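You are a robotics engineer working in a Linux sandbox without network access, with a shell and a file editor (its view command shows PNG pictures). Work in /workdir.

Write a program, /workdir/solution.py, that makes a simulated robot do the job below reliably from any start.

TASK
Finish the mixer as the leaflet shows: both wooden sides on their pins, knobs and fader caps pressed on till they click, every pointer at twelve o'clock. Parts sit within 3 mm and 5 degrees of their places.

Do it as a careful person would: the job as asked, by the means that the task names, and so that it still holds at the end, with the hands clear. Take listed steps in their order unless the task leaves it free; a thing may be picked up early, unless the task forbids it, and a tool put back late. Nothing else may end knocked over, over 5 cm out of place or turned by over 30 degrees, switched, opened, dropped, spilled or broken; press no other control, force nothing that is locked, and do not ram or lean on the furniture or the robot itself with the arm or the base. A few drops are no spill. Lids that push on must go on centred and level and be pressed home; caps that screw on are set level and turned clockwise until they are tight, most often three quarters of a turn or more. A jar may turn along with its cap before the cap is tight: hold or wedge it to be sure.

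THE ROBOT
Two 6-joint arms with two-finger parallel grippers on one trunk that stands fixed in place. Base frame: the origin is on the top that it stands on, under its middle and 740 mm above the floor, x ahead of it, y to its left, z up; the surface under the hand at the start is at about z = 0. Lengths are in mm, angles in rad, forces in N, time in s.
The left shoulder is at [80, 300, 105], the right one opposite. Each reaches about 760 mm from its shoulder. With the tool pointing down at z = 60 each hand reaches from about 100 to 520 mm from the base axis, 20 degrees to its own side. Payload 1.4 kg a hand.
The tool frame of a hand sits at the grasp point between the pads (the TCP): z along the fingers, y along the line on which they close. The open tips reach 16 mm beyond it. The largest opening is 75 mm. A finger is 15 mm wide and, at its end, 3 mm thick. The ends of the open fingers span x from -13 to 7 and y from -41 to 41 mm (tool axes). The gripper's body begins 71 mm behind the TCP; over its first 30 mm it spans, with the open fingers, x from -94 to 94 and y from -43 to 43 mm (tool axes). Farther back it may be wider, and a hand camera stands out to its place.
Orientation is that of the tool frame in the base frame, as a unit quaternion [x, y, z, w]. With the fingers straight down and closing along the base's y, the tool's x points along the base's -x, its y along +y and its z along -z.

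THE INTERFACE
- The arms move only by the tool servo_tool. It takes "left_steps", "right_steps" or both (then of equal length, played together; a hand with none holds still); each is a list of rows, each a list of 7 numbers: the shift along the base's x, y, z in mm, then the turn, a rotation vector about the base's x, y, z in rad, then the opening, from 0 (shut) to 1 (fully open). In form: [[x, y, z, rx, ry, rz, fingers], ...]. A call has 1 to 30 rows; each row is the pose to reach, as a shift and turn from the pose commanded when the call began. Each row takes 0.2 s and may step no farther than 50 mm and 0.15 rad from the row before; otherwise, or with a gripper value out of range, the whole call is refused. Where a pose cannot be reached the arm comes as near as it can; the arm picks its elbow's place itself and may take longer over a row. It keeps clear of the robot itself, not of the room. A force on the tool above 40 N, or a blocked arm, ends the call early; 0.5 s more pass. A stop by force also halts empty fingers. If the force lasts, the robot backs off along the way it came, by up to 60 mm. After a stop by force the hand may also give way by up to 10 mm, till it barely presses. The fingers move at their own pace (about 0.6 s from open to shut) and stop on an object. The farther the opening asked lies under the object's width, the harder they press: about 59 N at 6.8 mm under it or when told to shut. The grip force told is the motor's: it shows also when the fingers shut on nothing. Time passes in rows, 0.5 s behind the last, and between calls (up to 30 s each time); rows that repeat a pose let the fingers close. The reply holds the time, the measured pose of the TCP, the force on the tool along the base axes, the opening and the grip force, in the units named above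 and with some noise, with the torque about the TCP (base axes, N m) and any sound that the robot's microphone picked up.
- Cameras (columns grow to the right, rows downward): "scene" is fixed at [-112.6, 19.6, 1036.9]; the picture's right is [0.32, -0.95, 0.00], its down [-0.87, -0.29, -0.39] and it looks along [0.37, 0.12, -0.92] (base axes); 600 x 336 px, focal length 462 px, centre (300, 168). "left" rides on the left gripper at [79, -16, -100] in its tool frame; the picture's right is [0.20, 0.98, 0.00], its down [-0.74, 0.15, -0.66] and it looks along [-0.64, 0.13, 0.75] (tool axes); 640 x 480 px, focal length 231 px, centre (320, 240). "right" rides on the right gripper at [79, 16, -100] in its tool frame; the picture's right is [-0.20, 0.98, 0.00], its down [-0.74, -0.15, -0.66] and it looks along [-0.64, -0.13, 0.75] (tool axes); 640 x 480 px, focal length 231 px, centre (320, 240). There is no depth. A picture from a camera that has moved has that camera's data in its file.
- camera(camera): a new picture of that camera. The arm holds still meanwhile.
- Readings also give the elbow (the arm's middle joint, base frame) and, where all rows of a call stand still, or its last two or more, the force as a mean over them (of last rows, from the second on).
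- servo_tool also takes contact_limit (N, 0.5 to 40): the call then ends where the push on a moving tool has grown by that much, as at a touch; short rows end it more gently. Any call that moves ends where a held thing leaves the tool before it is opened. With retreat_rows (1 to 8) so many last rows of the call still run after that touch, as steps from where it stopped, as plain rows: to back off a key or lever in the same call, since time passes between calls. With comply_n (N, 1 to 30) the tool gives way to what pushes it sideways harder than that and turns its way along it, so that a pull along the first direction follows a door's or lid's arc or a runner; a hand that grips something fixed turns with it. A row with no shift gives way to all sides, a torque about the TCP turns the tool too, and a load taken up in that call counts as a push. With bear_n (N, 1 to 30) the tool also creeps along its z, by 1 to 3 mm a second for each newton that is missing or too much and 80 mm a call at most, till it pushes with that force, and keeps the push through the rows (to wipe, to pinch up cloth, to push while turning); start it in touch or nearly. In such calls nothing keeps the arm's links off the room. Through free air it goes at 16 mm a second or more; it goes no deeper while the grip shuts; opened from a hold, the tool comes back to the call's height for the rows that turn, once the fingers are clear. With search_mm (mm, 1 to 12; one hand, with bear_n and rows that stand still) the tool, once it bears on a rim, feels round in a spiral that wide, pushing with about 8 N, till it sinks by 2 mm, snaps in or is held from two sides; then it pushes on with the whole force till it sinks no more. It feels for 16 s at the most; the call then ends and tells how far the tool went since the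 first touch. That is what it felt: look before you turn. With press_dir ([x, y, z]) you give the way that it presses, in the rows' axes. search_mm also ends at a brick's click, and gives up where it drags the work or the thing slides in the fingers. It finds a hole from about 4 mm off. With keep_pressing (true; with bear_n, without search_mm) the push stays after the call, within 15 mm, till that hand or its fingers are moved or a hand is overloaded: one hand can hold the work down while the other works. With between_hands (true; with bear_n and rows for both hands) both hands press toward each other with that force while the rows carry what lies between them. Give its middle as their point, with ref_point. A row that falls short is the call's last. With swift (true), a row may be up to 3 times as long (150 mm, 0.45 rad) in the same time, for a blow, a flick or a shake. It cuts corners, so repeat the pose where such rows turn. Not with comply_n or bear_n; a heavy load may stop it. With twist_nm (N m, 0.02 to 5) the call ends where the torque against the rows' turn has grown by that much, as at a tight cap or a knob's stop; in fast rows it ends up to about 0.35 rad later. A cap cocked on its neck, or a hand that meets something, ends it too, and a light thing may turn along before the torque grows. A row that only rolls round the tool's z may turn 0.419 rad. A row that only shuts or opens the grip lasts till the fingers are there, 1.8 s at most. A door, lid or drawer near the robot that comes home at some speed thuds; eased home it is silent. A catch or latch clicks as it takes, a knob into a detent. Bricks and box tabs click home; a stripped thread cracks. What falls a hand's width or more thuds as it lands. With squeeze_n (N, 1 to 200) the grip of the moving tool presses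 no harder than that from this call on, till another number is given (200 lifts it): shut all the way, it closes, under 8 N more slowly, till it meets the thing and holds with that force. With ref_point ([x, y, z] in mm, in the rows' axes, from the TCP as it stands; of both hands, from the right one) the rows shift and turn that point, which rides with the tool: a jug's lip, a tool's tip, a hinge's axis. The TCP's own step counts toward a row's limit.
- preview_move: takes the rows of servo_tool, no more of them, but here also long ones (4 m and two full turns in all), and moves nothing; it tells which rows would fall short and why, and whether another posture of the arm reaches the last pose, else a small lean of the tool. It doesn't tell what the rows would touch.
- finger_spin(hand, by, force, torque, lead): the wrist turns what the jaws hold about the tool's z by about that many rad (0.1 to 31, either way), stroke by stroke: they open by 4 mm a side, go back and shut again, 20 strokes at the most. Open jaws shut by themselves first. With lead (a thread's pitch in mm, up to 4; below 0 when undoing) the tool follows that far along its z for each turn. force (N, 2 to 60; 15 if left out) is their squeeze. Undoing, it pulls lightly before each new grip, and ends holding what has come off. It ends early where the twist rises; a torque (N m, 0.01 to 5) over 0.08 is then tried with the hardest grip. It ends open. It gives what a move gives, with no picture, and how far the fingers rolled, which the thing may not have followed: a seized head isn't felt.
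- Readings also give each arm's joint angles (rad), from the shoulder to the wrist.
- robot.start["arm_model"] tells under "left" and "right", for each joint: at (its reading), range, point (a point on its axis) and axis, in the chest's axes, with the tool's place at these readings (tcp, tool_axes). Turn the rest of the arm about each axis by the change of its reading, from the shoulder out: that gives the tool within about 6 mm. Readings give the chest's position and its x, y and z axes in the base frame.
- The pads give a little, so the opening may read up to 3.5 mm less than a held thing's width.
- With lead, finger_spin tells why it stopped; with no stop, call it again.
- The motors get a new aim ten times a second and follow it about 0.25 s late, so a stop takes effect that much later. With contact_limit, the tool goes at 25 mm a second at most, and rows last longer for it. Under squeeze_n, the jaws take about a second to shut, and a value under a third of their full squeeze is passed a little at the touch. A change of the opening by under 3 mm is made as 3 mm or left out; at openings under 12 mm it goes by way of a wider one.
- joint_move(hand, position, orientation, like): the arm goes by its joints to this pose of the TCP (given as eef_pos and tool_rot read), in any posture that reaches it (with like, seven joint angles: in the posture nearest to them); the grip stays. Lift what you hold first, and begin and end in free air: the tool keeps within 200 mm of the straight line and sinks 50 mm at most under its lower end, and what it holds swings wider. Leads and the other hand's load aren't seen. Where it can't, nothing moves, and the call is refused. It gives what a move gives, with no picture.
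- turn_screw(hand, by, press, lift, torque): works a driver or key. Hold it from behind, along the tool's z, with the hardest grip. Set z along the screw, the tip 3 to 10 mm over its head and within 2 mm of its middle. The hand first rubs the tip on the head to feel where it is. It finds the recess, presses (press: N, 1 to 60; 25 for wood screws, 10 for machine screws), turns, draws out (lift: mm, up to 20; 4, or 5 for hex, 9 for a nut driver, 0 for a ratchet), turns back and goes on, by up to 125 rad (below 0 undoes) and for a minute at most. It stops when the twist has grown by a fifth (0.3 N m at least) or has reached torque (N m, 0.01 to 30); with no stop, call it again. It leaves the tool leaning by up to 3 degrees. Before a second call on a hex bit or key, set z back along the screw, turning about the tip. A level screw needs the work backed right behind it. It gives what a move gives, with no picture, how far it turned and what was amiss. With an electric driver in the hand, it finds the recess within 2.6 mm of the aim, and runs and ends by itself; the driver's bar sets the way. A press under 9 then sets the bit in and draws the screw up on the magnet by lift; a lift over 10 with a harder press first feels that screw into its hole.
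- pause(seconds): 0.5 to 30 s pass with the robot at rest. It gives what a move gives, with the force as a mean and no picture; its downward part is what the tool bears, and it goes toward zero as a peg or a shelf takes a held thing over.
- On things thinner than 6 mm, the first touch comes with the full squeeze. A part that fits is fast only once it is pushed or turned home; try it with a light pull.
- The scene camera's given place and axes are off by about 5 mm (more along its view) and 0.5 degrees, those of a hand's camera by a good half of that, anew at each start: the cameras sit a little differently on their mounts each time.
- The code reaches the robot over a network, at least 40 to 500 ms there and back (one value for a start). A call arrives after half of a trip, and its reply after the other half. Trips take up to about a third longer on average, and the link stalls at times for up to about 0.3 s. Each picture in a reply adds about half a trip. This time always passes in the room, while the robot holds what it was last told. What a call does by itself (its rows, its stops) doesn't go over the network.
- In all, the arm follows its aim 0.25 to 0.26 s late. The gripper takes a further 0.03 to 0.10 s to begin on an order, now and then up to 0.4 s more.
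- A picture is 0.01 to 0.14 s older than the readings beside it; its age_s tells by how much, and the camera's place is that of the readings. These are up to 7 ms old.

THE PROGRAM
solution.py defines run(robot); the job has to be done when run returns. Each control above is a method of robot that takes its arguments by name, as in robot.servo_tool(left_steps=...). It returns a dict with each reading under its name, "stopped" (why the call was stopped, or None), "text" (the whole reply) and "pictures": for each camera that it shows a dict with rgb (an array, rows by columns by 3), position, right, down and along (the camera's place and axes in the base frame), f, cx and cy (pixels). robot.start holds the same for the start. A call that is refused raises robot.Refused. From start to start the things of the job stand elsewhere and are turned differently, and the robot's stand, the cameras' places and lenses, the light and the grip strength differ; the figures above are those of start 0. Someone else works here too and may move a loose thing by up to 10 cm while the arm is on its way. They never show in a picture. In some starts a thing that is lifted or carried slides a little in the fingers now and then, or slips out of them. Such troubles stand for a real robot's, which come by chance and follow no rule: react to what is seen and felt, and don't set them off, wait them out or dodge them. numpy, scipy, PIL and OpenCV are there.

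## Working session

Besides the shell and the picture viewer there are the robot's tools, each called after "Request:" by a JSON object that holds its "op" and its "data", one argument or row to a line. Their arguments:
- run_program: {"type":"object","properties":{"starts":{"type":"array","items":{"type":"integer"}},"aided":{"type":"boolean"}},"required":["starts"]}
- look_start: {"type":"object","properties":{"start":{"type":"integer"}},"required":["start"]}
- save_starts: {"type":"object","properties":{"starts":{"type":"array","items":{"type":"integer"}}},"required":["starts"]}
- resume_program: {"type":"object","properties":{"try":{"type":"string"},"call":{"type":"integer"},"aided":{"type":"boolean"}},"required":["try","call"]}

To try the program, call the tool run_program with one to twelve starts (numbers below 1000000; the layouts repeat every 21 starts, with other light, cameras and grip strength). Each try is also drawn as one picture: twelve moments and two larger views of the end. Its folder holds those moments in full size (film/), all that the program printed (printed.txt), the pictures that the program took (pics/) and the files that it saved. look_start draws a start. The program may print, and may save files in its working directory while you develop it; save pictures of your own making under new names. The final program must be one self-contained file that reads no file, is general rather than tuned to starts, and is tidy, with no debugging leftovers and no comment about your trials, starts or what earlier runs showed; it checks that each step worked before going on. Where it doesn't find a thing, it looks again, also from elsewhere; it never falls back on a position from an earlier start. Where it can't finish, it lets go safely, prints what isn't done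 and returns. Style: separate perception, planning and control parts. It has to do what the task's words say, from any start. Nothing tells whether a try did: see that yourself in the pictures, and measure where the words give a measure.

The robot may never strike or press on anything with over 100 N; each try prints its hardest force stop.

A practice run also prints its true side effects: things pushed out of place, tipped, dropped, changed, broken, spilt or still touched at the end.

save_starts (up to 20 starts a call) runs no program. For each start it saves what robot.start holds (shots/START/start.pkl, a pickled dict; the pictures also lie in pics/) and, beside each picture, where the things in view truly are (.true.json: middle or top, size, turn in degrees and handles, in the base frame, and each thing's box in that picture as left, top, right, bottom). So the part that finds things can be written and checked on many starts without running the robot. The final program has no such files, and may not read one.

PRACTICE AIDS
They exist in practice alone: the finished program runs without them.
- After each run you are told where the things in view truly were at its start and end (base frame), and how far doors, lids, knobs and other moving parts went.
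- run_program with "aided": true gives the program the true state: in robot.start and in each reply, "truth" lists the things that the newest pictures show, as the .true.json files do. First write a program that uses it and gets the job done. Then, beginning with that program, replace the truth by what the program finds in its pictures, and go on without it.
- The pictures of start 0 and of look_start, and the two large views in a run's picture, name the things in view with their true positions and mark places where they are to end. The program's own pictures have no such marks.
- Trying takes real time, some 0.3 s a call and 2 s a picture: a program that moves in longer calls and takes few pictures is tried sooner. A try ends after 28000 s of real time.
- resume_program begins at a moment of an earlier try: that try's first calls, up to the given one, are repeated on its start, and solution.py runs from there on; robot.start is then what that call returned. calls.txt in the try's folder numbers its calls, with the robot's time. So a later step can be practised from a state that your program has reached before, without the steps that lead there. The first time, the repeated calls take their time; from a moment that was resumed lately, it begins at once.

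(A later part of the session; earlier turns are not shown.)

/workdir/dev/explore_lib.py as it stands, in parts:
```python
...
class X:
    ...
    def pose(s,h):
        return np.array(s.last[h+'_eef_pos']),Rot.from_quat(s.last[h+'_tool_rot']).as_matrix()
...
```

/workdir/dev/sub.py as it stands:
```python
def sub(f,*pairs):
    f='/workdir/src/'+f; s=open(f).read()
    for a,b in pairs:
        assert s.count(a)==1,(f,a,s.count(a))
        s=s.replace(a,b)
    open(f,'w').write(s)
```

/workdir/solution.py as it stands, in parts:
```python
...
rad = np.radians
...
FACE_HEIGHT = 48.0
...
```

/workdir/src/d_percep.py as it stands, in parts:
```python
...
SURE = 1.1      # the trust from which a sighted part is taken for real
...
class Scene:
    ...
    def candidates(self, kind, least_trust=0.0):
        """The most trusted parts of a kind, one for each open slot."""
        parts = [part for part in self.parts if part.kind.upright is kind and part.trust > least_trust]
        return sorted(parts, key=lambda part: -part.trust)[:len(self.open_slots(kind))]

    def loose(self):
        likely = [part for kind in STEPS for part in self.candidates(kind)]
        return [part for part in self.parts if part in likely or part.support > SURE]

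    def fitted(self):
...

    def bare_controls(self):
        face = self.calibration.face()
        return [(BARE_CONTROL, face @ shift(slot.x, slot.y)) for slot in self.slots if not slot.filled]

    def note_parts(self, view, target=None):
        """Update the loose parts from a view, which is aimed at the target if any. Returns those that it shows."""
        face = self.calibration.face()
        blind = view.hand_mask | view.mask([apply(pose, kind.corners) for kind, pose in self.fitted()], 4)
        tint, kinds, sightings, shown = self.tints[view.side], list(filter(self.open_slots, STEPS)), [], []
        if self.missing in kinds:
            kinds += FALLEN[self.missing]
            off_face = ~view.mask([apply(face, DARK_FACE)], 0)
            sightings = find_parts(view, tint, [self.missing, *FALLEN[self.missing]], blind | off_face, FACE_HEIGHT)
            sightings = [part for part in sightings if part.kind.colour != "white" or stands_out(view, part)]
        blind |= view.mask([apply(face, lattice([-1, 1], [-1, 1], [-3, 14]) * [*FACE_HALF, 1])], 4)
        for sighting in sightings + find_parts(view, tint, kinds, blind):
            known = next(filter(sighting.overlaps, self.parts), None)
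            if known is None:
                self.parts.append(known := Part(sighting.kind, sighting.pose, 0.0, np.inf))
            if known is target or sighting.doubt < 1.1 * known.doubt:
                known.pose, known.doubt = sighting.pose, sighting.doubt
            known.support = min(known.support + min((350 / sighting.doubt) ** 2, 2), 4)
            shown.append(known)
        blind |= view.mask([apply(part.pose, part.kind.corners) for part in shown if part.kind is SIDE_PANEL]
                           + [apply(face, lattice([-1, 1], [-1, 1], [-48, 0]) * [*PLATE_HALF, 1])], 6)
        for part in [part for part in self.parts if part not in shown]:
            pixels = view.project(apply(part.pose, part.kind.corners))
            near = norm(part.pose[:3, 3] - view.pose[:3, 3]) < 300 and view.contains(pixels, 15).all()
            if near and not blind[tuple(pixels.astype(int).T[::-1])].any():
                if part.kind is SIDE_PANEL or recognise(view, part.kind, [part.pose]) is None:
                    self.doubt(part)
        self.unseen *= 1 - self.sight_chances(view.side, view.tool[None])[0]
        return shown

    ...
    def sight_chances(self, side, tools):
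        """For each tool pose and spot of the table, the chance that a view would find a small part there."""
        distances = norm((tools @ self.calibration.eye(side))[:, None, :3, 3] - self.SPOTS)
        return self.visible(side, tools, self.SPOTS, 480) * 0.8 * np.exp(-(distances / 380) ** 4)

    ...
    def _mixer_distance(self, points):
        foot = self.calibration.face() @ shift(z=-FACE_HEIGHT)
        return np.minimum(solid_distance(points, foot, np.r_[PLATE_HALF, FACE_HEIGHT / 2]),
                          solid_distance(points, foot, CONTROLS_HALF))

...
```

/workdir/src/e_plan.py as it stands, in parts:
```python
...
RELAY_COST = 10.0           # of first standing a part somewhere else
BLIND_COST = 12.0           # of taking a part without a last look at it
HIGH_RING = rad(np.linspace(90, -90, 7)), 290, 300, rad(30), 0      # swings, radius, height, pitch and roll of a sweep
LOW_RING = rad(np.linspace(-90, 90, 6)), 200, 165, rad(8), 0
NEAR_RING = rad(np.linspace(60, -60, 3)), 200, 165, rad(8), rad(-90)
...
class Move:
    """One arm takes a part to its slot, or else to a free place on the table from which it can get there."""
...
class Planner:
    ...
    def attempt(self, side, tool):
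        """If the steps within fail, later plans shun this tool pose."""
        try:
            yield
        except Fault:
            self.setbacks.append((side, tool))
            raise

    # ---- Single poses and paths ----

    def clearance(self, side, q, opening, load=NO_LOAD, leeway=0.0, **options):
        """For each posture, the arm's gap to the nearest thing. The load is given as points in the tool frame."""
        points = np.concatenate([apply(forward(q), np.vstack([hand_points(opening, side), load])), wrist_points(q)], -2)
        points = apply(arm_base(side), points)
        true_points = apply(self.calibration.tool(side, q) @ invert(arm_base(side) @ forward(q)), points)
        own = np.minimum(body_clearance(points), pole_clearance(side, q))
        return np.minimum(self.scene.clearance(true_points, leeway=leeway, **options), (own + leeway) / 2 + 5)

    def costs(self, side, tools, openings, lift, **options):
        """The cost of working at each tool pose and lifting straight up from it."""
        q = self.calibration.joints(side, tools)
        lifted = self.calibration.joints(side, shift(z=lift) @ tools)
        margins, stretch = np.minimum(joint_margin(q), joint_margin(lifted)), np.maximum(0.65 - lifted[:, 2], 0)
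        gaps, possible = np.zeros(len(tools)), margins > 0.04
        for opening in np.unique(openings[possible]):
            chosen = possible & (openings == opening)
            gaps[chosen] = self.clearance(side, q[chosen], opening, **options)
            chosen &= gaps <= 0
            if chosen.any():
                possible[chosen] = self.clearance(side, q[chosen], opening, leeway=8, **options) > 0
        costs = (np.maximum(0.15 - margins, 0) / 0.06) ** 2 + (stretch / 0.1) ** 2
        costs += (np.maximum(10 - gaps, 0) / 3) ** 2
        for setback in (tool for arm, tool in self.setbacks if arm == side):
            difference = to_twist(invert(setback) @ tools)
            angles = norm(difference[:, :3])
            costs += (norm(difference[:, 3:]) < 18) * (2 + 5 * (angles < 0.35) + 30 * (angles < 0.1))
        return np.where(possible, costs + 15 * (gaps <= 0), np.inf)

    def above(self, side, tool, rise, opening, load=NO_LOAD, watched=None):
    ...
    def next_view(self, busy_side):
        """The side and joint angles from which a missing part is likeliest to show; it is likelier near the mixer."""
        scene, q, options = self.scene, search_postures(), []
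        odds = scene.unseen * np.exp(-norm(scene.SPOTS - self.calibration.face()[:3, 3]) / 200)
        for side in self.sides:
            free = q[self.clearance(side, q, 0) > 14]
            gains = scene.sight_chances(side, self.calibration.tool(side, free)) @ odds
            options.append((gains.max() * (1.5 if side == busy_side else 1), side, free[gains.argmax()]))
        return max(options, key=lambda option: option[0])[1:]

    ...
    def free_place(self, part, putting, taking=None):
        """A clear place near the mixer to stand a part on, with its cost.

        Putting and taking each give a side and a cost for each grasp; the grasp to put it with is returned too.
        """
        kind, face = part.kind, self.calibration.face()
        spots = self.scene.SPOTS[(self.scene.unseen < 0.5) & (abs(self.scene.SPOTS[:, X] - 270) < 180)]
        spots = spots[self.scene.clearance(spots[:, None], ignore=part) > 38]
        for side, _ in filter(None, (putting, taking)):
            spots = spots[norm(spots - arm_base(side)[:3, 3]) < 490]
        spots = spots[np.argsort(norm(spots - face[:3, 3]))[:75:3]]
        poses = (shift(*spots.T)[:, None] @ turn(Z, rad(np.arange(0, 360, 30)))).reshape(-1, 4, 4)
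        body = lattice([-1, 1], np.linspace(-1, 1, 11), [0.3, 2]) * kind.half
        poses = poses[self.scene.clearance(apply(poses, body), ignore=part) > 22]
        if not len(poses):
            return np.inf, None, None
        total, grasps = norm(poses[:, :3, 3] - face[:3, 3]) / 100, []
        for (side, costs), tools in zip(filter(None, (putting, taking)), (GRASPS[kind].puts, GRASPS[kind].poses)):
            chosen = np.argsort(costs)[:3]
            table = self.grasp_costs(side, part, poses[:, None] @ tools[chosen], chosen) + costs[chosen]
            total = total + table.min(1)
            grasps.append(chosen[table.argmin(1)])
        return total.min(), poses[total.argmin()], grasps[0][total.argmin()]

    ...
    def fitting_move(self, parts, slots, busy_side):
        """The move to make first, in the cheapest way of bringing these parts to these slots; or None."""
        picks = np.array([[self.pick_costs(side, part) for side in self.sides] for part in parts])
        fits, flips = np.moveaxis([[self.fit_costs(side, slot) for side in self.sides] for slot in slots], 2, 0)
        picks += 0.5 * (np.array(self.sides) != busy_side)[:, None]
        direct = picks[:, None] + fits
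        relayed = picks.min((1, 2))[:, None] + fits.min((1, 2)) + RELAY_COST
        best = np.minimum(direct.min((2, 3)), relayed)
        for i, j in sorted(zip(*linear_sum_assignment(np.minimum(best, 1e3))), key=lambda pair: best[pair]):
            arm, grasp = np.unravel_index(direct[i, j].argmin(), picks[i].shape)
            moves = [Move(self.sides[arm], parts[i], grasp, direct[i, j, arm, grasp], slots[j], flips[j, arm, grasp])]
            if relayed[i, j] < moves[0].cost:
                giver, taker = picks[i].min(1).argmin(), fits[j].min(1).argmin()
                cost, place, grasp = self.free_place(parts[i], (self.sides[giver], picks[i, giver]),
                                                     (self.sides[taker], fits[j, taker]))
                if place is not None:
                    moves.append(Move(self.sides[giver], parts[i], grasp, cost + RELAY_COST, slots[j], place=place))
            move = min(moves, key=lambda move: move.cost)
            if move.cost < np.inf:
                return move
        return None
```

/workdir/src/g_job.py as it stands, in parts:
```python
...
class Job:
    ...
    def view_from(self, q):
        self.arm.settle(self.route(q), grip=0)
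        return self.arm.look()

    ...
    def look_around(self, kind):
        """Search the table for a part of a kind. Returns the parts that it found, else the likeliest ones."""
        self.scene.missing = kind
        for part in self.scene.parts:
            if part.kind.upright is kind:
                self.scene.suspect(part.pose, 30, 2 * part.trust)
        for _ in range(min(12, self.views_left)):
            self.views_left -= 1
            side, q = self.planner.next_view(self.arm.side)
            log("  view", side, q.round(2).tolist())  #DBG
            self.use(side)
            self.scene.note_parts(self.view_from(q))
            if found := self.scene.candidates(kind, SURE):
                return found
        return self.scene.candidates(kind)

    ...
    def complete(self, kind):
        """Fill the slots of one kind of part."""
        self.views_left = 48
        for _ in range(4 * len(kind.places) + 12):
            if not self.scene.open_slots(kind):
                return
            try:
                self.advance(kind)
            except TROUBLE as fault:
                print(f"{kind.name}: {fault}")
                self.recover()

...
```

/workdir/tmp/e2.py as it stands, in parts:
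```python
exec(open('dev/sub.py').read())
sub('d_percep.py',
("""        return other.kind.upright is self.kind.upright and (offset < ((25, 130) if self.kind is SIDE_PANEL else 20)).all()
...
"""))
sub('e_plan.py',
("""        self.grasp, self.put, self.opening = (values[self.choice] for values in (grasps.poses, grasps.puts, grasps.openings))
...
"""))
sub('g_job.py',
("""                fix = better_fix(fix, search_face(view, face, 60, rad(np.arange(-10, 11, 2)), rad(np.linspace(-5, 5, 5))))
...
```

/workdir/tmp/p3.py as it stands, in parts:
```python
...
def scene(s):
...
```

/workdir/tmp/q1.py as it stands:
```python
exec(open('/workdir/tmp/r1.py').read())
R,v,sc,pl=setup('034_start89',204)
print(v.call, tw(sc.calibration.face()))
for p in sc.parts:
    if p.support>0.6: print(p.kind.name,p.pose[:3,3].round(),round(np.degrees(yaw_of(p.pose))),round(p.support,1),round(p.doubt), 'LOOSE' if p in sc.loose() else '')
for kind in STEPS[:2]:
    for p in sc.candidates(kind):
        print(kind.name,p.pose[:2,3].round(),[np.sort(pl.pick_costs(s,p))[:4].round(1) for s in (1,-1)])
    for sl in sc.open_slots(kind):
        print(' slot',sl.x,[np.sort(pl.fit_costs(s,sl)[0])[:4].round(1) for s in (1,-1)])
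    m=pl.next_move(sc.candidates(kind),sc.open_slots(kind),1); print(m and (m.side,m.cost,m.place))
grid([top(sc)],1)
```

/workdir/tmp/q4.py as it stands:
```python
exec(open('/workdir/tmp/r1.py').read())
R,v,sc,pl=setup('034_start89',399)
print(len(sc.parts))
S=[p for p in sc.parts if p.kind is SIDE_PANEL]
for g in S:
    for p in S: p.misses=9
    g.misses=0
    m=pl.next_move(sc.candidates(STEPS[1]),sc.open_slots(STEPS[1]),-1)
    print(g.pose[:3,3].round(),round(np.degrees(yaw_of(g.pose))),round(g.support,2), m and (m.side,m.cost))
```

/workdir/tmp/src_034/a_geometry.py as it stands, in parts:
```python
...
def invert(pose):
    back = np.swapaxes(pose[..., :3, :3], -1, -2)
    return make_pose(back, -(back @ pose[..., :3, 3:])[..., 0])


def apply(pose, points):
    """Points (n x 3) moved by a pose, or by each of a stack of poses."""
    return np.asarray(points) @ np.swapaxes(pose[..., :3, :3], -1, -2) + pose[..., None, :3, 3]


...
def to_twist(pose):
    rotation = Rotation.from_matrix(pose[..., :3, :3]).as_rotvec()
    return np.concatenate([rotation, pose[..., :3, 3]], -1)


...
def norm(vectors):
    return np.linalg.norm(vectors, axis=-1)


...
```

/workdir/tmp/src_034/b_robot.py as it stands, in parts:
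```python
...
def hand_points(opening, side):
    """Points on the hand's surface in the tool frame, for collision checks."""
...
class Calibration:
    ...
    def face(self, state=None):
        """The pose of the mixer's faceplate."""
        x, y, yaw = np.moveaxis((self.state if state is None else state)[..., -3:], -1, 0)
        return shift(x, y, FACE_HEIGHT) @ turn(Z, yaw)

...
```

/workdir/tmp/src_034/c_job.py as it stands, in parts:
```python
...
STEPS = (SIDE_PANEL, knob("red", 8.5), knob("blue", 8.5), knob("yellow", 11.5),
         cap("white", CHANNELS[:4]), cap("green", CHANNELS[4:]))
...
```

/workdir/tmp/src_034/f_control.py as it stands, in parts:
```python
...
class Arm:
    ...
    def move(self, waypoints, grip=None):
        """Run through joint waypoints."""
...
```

```bash
cd /workdir && cat > tmp/e3.py <<'EOF'
exec(open('dev/sub.py').read())
sub('d_percep.py',
("""        likely = [part for kind in STEPS for part in self.candidates(kind)]
        return [part for part in self.parts if part in likely or part.support > SURE]
""",
"""        \"\"\"The parts to keep clear of: those that are sure, and the likeliest others.\"\"\"
        likely = [part for kind in STEPS for part in self.candidates(kind, SURE / 4)]
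        return [part for part in self.parts if part in likely or part.support > SURE]
"""),
("""        self.unseen *= 1 - self.sight_chances(view.side, view.tool[None])[0]
""",
"""        self.parts = [part for part in self.parts if part.on_mixer or self._mixer_distance(part.pose[:3, 3] + [0, 0, 20]) > -10]
        self.unseen *= 1 - self.sight_chances(view.side, view.tool[None])[0]
"""))
sub('e_plan.py',
("""        costs += (np.maximum(10 - gaps, 0) / 3) ** 2
        for setback in (tool for arm, tool in self.setbacks if arm == side):
            difference = to_twist(invert(setback) @ tools)
            angles = norm(difference[:, :3])
            costs += (norm(difference[:, 3:]) < 18) * (2 + 5 * (angles < 0.35) + 30 * (angles < 0.1))
        return np.where(possible, costs + 15 * (gaps <= 0), np.inf)
""",
"""        costs += (np.maximum(10 - gaps, 0) / 3) ** 2 + 15 * (gaps <= 0) + self.setback_costs(side, tools)
        return np.where(possible, costs, np.inf)
"""),
("""    # ---- Single poses and paths ----
""",
"""    def setback_costs(self, side, tools):
        costs = np.zeros(len(tools))
        for setback in (tool for arm, tool in self.setbacks if arm == side):
            difference = to_twist(invert(setback) @ tools)
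            angles = norm(difference[:, :3])
            costs += (norm(difference[:, 3:]) < 18) * (2 + 5 * (angles < 0.35) + 30 * (angles < 0.1))
        return costs

    # ---- Single poses and paths ----
"""),
("""            gains = scene.sight_chances(side, self.calibration.tool(side, free)) @ odds
""",
"""            tools = self.calibration.tool(side, free)
            gains = scene.sight_chances(side, tools) @ odds * (self.setback_costs(side, tools) == 0)
"""),
("""        spots = spots[np.argsort(norm(spots - face[:3, 3]))[:75:3]]
""",
"""        spots = spots[np.argsort(norm(spots - face[:3, 3]))[:75:min(1 + len(spots) // 30, 3)]]
"""),
("""            if relayed[i, j] < moves[0].cost:
                giver, taker = picks[i].min(1).argmin(), fits[j].min(1).argmin()
                cost, place, grasp = self.free_place(parts[i], (self.sides[giver], picks[i, giver]),
                                                     (self.sides[taker], fits[j, taker]))
                if place is not None:
                    moves.append(Move(self.sides[giver], parts[i], grasp, cost + RELAY_COST, slots[j], place=place))
""",
"""            ways = itertools.product(zip(self.sides, picks[i]), zip(self.sides, fits[j]))
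            for putting, taking in sorted(ways, key=lambda way: way[0][1].min() + way[1][1].min()):
                if putting[1].min() + taking[1].min() + RELAY_COST < min(move.cost for move in moves):
                    cost, place, grasp = self.free_place(parts[i], putting, taking)
                    if place is not None:
                        moves.append(Move(putting[0], parts[i], grasp, cost + RELAY_COST, slots[j], place=place))
"""))
sub('g_job.py',
("""            self.scene.note_parts(self.view_from(q))
            if found""",
"""            with self.planner.attempt(side, self.calibration.tool(side, q)):
                self.scene.note_parts(self.view_from(q))
            if found"""),
("""        self.views_left = 48
""",
"""        self.views_left = 48
        for part in self.scene.parts:
            part.misses = 0
"""))
EOF
python3 tmp/e3.py && python3 tmp/q1.py | tail -14 && python3 tmp/q4.py
```

```text
 slot -114.0 [array([3.4, 3.4, 3.4, 3.4]), array([1.2, 1.2, 1.2, 1.2])]
(1, np.float64(18.97639438187857), array([[ -0.87,  -0.5 ,   0.  , 280.  ],
       [  0.5 ,  -0.87,   0.  , 180.  ],
       [  0.  ,   0.  ,   1.  ,   0.  ],
       [  0.  ,   0.  ,   0.  ,   1.  ]]))
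red knob [ 304. -242.] [array([2. , 3.9, 4. , 4.9]), array([0., 0., 0., 0.])]
red knob [ 348. -304.] [array([inf, inf, inf, inf]), array([0., 0., 0., 0.])]
red knob [224. 195.] [array([0., 0., 0., 0.]), array([1. , 1. , 1.2, 1.5])]
red knob [91. 75.] [array([1.5, 2.3, 3.4, 3.5]), array([ 8. ,  8.7,  9.2, 12.6])]
 slot -82.0 [array([0., 0., 0., 0.]), array([0., 0., 0., 0.])]
 slot -42.0 [array([0., 0., 0., 0.]), array([0., 0., 0., 0.])]
 slot -2.0 [array([0., 0., 0., 0.]), array([0., 0., 0., 0.])]
 slot 38.0 [array([0., 0., 0., 0.]), array([0., 0., 0., 0.])]
(1, np.float64(0.0036906929283814856), None)
45
[ 479. -648.    0.] -105 0.65 (1, np.float64(0.5024172668299888))
[146. 297.   0.] 178 4 (1, np.float64(0.5024172668299888))
[262. -94.   0.] -63 0.07 (1, np.float64(0.5024172668299888))
```

```bash
cd /workdir && cat > tmp/e4.py <<'EOF'
exec(open('dev/sub.py').read())
sub('d_percep.py',
("""        self.parts = [part for part in self.parts if part.on_mixer or self._mixer_distance(part.pose[:3, 3] + [0, 0, 20]) > -10]
""",
"""        self.parts = [part for part in self.parts if not self.under_mixer(part)]
"""),
("""    def bare_controls(self):
""",
"""    def under_mixer(self, part):
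        return not part.on_mixer and self._mixer_distance(part.pose[:3, 3] + [0, 0, FACE_HEIGHT / 2]) < -10

    def bare_controls(self):
"""))
sub('e_plan.py',
("""HIGH_RING = rad(np.linspace(90, -90, 7)), 290, 300, rad(30), 0      # swings, radius, height, pitch and roll of a sweep
""","""HIGH_RING = rad(np.linspace(90, -90, 7)), 290, 300, rad(30), 0      # a sweep's swings, radius, height, pitch, roll
"""))
EOF
python3 tmp/e4.py && dev/build.sh final && awk 'length>120{print FILENAME": "FNR": "length": "$0}' solution.py; dev/build.sh
```

```text
2068 solution.py
solution.py: 1357: 121:             lowest = apply(self.calibration.tool(side, q), np.vstack([hand_points(opening, side), load]))[..., Z].min(-1)
2139 solution.py
```

Request:
{"op": "run_program", "data": {
  "starts": [89],
  "aided": true
}}

```text
start 89: the program ran to its end; ended at 1089 s after 474 calls; force stops 0; side effects: none; picture: runs/035_start89/film.png
truly, at the start (base frame, mm): mixer middle [317.0, -17.0, 31.0], turned 175.0 degrees; walnut side panel middle [142.0, 291.0, 27.0], turned 178.0 degrees; walnut side panel middle [264.0, -158.0, 27.0], turned -94.0 degrees; red mixer knob middle [90.0, 75.0, 9.0], turned -45.0 degrees; red mixer knob middle [353.0, -298.0, 9.0], turned -100.0 degrees; red mixer knob middle [220.0, 197.0, 9.0], turned 42.0 degrees; red mixer knob middle [308.0, -239.0, 9.0], turned 177.0 degrees; blue mixer knob middle [347.0, 310.0, 9.0], turned 129.0 degrees; blue mixer knob middle [466.0, -219.0, 9.0], turned -85.0 degrees; blue mixer knob middle [314.0, 119.0, 9.0], turned -71.0 degrees; yellow mixer knob middle [389.0, -176.0, 9.0], turned -8.0 degrees; white fader cap middle [118.0, 148.0, 7.0], turned 58.0 degrees; white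 fader cap middle [373.0, -358.0, 7.0], turned -3.0 degrees; white fader cap middle [379.0, 211.0, 7.0], turned 113.0 degrees; white fader cap middle [416.0, -242.0, 7.0], turned -170.0 degrees; green fader cap middle [391.0, 163.0, 7.0], turned -47.0 degrees
truly, at the end (base frame, mm): mixer middle [317.0, -17.0, 31.0], turned 175.0 degrees; walnut side panel middle [430.0, -27.0, 33.0], turned 175.0 degrees; walnut side panel middle [203.0, -7.0, 33.0], turned -5.0 degrees; red mixer knob middle [273.0, -81.0, 59.0], turned 175.0 degrees; red mixer knob middle [352.0, -89.0, 59.0], turned 175.0 degrees; red mixer knob middle [313.0, -85.0, 59.0], turned 176.0 degrees; red mixer knob middle [392.0, -92.0, 59.0], turned 174.0 degrees; blue mixer knob middle [277.0, -40.0, 59.0], turned 174.0 degrees; blue mixer knob middle [356.0, -47.0, 59.0], turned 176.0 degrees; blue mixer knob middle [396.0, -50.0, 59.0], turned 175.0 degrees; blue mixer knob middle [316.0, -43.0, 59.0], turned 175.0 degrees; yellow mixer knob middle [233.0, -57.0, 59.0], turned 175.0 degrees; white fader cap middle [285.0, 48.0, 57.0], turned -5.0 degrees; white fader cap middle [401.0, 5.0, 57.0], turned -5.0 degrees; white fader cap middle [364.0, 34.0, 57.0], turned -5.0 degrees; white fader cap middle [322.0, 22.0, 57.0], turned -6.0 degrees
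red knob: it is not where it was seen
The mixer is finished.
```

```bash
cd /workdir && cat > tmp/e5.py <<'EOF'
exec(open('dev/sub.py').read())
sub('e_plan.py',
("""            lowest = apply(self.calibration.tool(side, q), np.vstack([hand_points(opening, side), load]))[..., Z].min(-1)
            gaps = np.minimum(self.clearance(side, q, opening, load), lowest - 20)
""",
"""            hands = apply(self.calibration.tool(side, q), np.vstack([hand_points(opening, side), load]))
            gaps = np.minimum(self.clearance(side, q, opening, load), hands[..., Z].min(-1) - 20)
"""))
EOF
python3 tmp/e5.py && dev/build.sh; sed -n 100,110p runs/034_start89/calls.txt | cut -c1-150
```

```text
2139 solution.py
100 241.8 s camera
101 245.7 s servo_tool
102 245.9 s camera
103 250.9 s servo_tool
104 251.0 s camera
105 255.4 s servo_tool
106 255.5 s camera
107 257.5 s servo_tool
108 262.6 s servo_tool
109 266.6 s servo_tool
110 266.7 s camera
```

Request:
{"op": "resume_program", "data": {
  "try": "034_start89",
  "call": 107
}}

```text
start 89: the program ran to its end; ended at 1337 s after 471 calls; force stops 0; side effects: none; picture: runs/036_start89/film.png
truly, at the start (base frame, mm): mixer middle [317.0, -17.0, 31.0], turned 175.0 degrees; walnut side panel middle [142.0, 291.0, 27.0], turned 178.0 degrees; walnut side panel middle [264.0, -158.0, 27.0], turned -94.0 degrees; red mixer knob middle [90.0, 75.0, 9.0], turned -45.0 degrees; red mixer knob middle [353.0, -298.0, 9.0], turned -100.0 degrees; red mixer knob middle [220.0, 197.0, 9.0], turned 42.0 degrees; red mixer knob middle [308.0, -239.0, 9.0], turned 177.0 degrees; blue mixer knob middle [347.0, 310.0, 9.0], turned 129.0 degrees; blue mixer knob middle [466.0, -219.0, 9.0], turned -85.0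 degrees; blue mixer knob middle [314.0, 119.0, 9.0], turned -71.0 degrees; yellow mixer knob middle [389.0, -176.0, 9.0], turned -8.0 degrees; white fader cap middle [118.0, 148.0, 7.0], turned 58.0 degrees; white fader cap middle [373.0, -358.0, 7.0], turned -3.0 degrees; white fader cap middle [379.0, 211.0, 7.0], turned 113.0 degrees; white fader cap middle [416.0, -242.0, 7.0], turned -170.0 degrees; green fader cap middle [391.0, 163.0, 7.0], turned -47.0 degrees
truly, at the end (base frame, mm): mixer middle [241.0, -24.0, 31.0], turned 174.0 degrees; walnut side panel middle [354.0, -36.0, 33.0], turned 174.0 degrees; walnut side panel middle [127.0, -12.0, 33.0], turned -6.0 degrees; red mixer knob middle [196.0, -88.0, 59.0], turned 175.0 degrees; red mixer knob middle [315.0, -100.0, 59.0], turned 173.0 degrees; red mixer knob middle [235.0, -92.0, 59.0], turned 174.0 degrees; red mixer knob middle [275.0, -96.0, 59.0], turned 174.0 degrees; blue mixer knob middle [240.0, -50.0, 59.0], turned 174.0 degrees; blue mixer knob middle [319.0, -59.0, 59.0], turned 174.0 degrees; blue mixer knob middle [280.0, -54.0, 59.0], turned 176.0 degrees; blue mixer knob middle [200.0, -46.0, 59.0], turned 174.0 degrees; yellow mixer knob middle [156.0, -62.0, 59.0], turned 174.0 degrees; white fader cap middle [325.0, -3.0, 57.0], turned 174.0 degrees; white fader cap middle [209.0, 42.0, 57.0], turned 174.0 degrees; white fader cap middle [247.0, 15.0, 57.0], turned -6.0 degrees; white fader cap middle [288.0, 26.0, 57.0], turned -7.0 degrees
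walnut side: the arm fell short
The mixer is finished.
```

```bash
cd /workdir && ls -la --time-style=full-iso runs/036_start89 | head -20; ls -ld --time-style=full-iso runs/035_start89 runs/034_start9*; python3 dev/brief.py '036_start89' | cut -c1-420 | head -8
```

```text
total 1908
drwxr-xr-x   4 agent agent    4096 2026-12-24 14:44:59.773799177 +0000 .
drwxr-xr-x 115 agent agent    4096 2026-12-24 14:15:19.393714063 +0000 ..
-rw-r--r--   1 agent agent   12629 1970-01-01 00:00:00.000000000 +0000 calls.txt
drwxr-xr-x   2 agent agent    4096 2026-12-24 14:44:59.493799163 +0000 film
-rw-r--r--   1 agent agent 1379106 1970-01-01 00:00:00.000000000 +0000 film.png
-rw-r--r--   1 agent agent   16008 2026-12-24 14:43:55.301805498 +0000 log.txt
drwxr-xr-x   2 agent agent   12288 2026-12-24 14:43:50.161149377 +0000 pics
-rw-r--r--   1 agent agent      55 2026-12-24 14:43:55.305429113 +0000 printed.txt
-rw-r--r--   1 agent agent  397434 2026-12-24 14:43:55.305429113 +0000 rec.pkl
-rw-r--r--   1 agent agent  108638 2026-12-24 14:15:19.400024379 +0000 solution.py
drwxr-xr-x 4 agent agent 4096 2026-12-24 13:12:44.721534566 +0000 runs/034_start90
drwxr-xr-x 4 agent agent 4096 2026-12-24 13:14:42.293540187 +0000 runs/034_start91
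drwxr-xr-x 4 agent agent 4096 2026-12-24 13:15:05.609541302 +0000 runs/034_start92
drwxr-xr-x 4 agent agent 4096 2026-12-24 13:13:55.701537960 +0000 runs/034_start93
drwxr-xr-x 4 agent agent 4096 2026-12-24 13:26:02.501572705 +0000 runs/034_start94
drwxr-xr-x 4 agent agent 4096 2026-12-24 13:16:57.433546648 +0000 runs/034_start95
drwxr-xr-x 4 agent agent 4096 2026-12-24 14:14:18.489711152 +0000 runs/035_start89
== 036_start89
108 sides [1, -1] parts [2, 4, 4, 1, 4, 1] 40
108 walnut R [261 -161] p0 34 0.4 114 h1.3 e-6.0 P14x d-0.2,0.1,-0.2 top0.2 chk0.52 -0.7° 0.6 0.5
133 walnut
137 refused L [148 289] p-12 34 19.1 -114 RELAY | text [0.91, -0.37, 2.42, 1.3, -0.1, 0.63] 33.9 left hand out of reach, approached as far as the arm can: row 6 (row 6: the arm would meet the robot's body; short by 4.0 mm and 0.017 rad) | left joints allow a turn about the tool's | !! walnut side: the arm fell short
142 walnut
146 refused L [149 290] p0 34 21.3 -114 RELAY h1.2 | put down [280. 180.] 1.1
157 walnut L [281 181] p12 34 4.0 -114 h0.8 hold[0.44][0.0, 0.1, 0.1, -0.3, 0.8, 0.0] hold[0.41][0.0, 0.0, -0.2, -0.4, -1.1, 0.0] lined[0.6, 0.7, 0.3, 2.5, -0.4, 5.7] hold[0.42][0.0, 0.0, -0.1, 0.1, 0.0, 0.0] e-7.7 P14x d-2.2,-0.3,0.6 top-0.2 chk0.39 0.3° -0.7 0.5
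```

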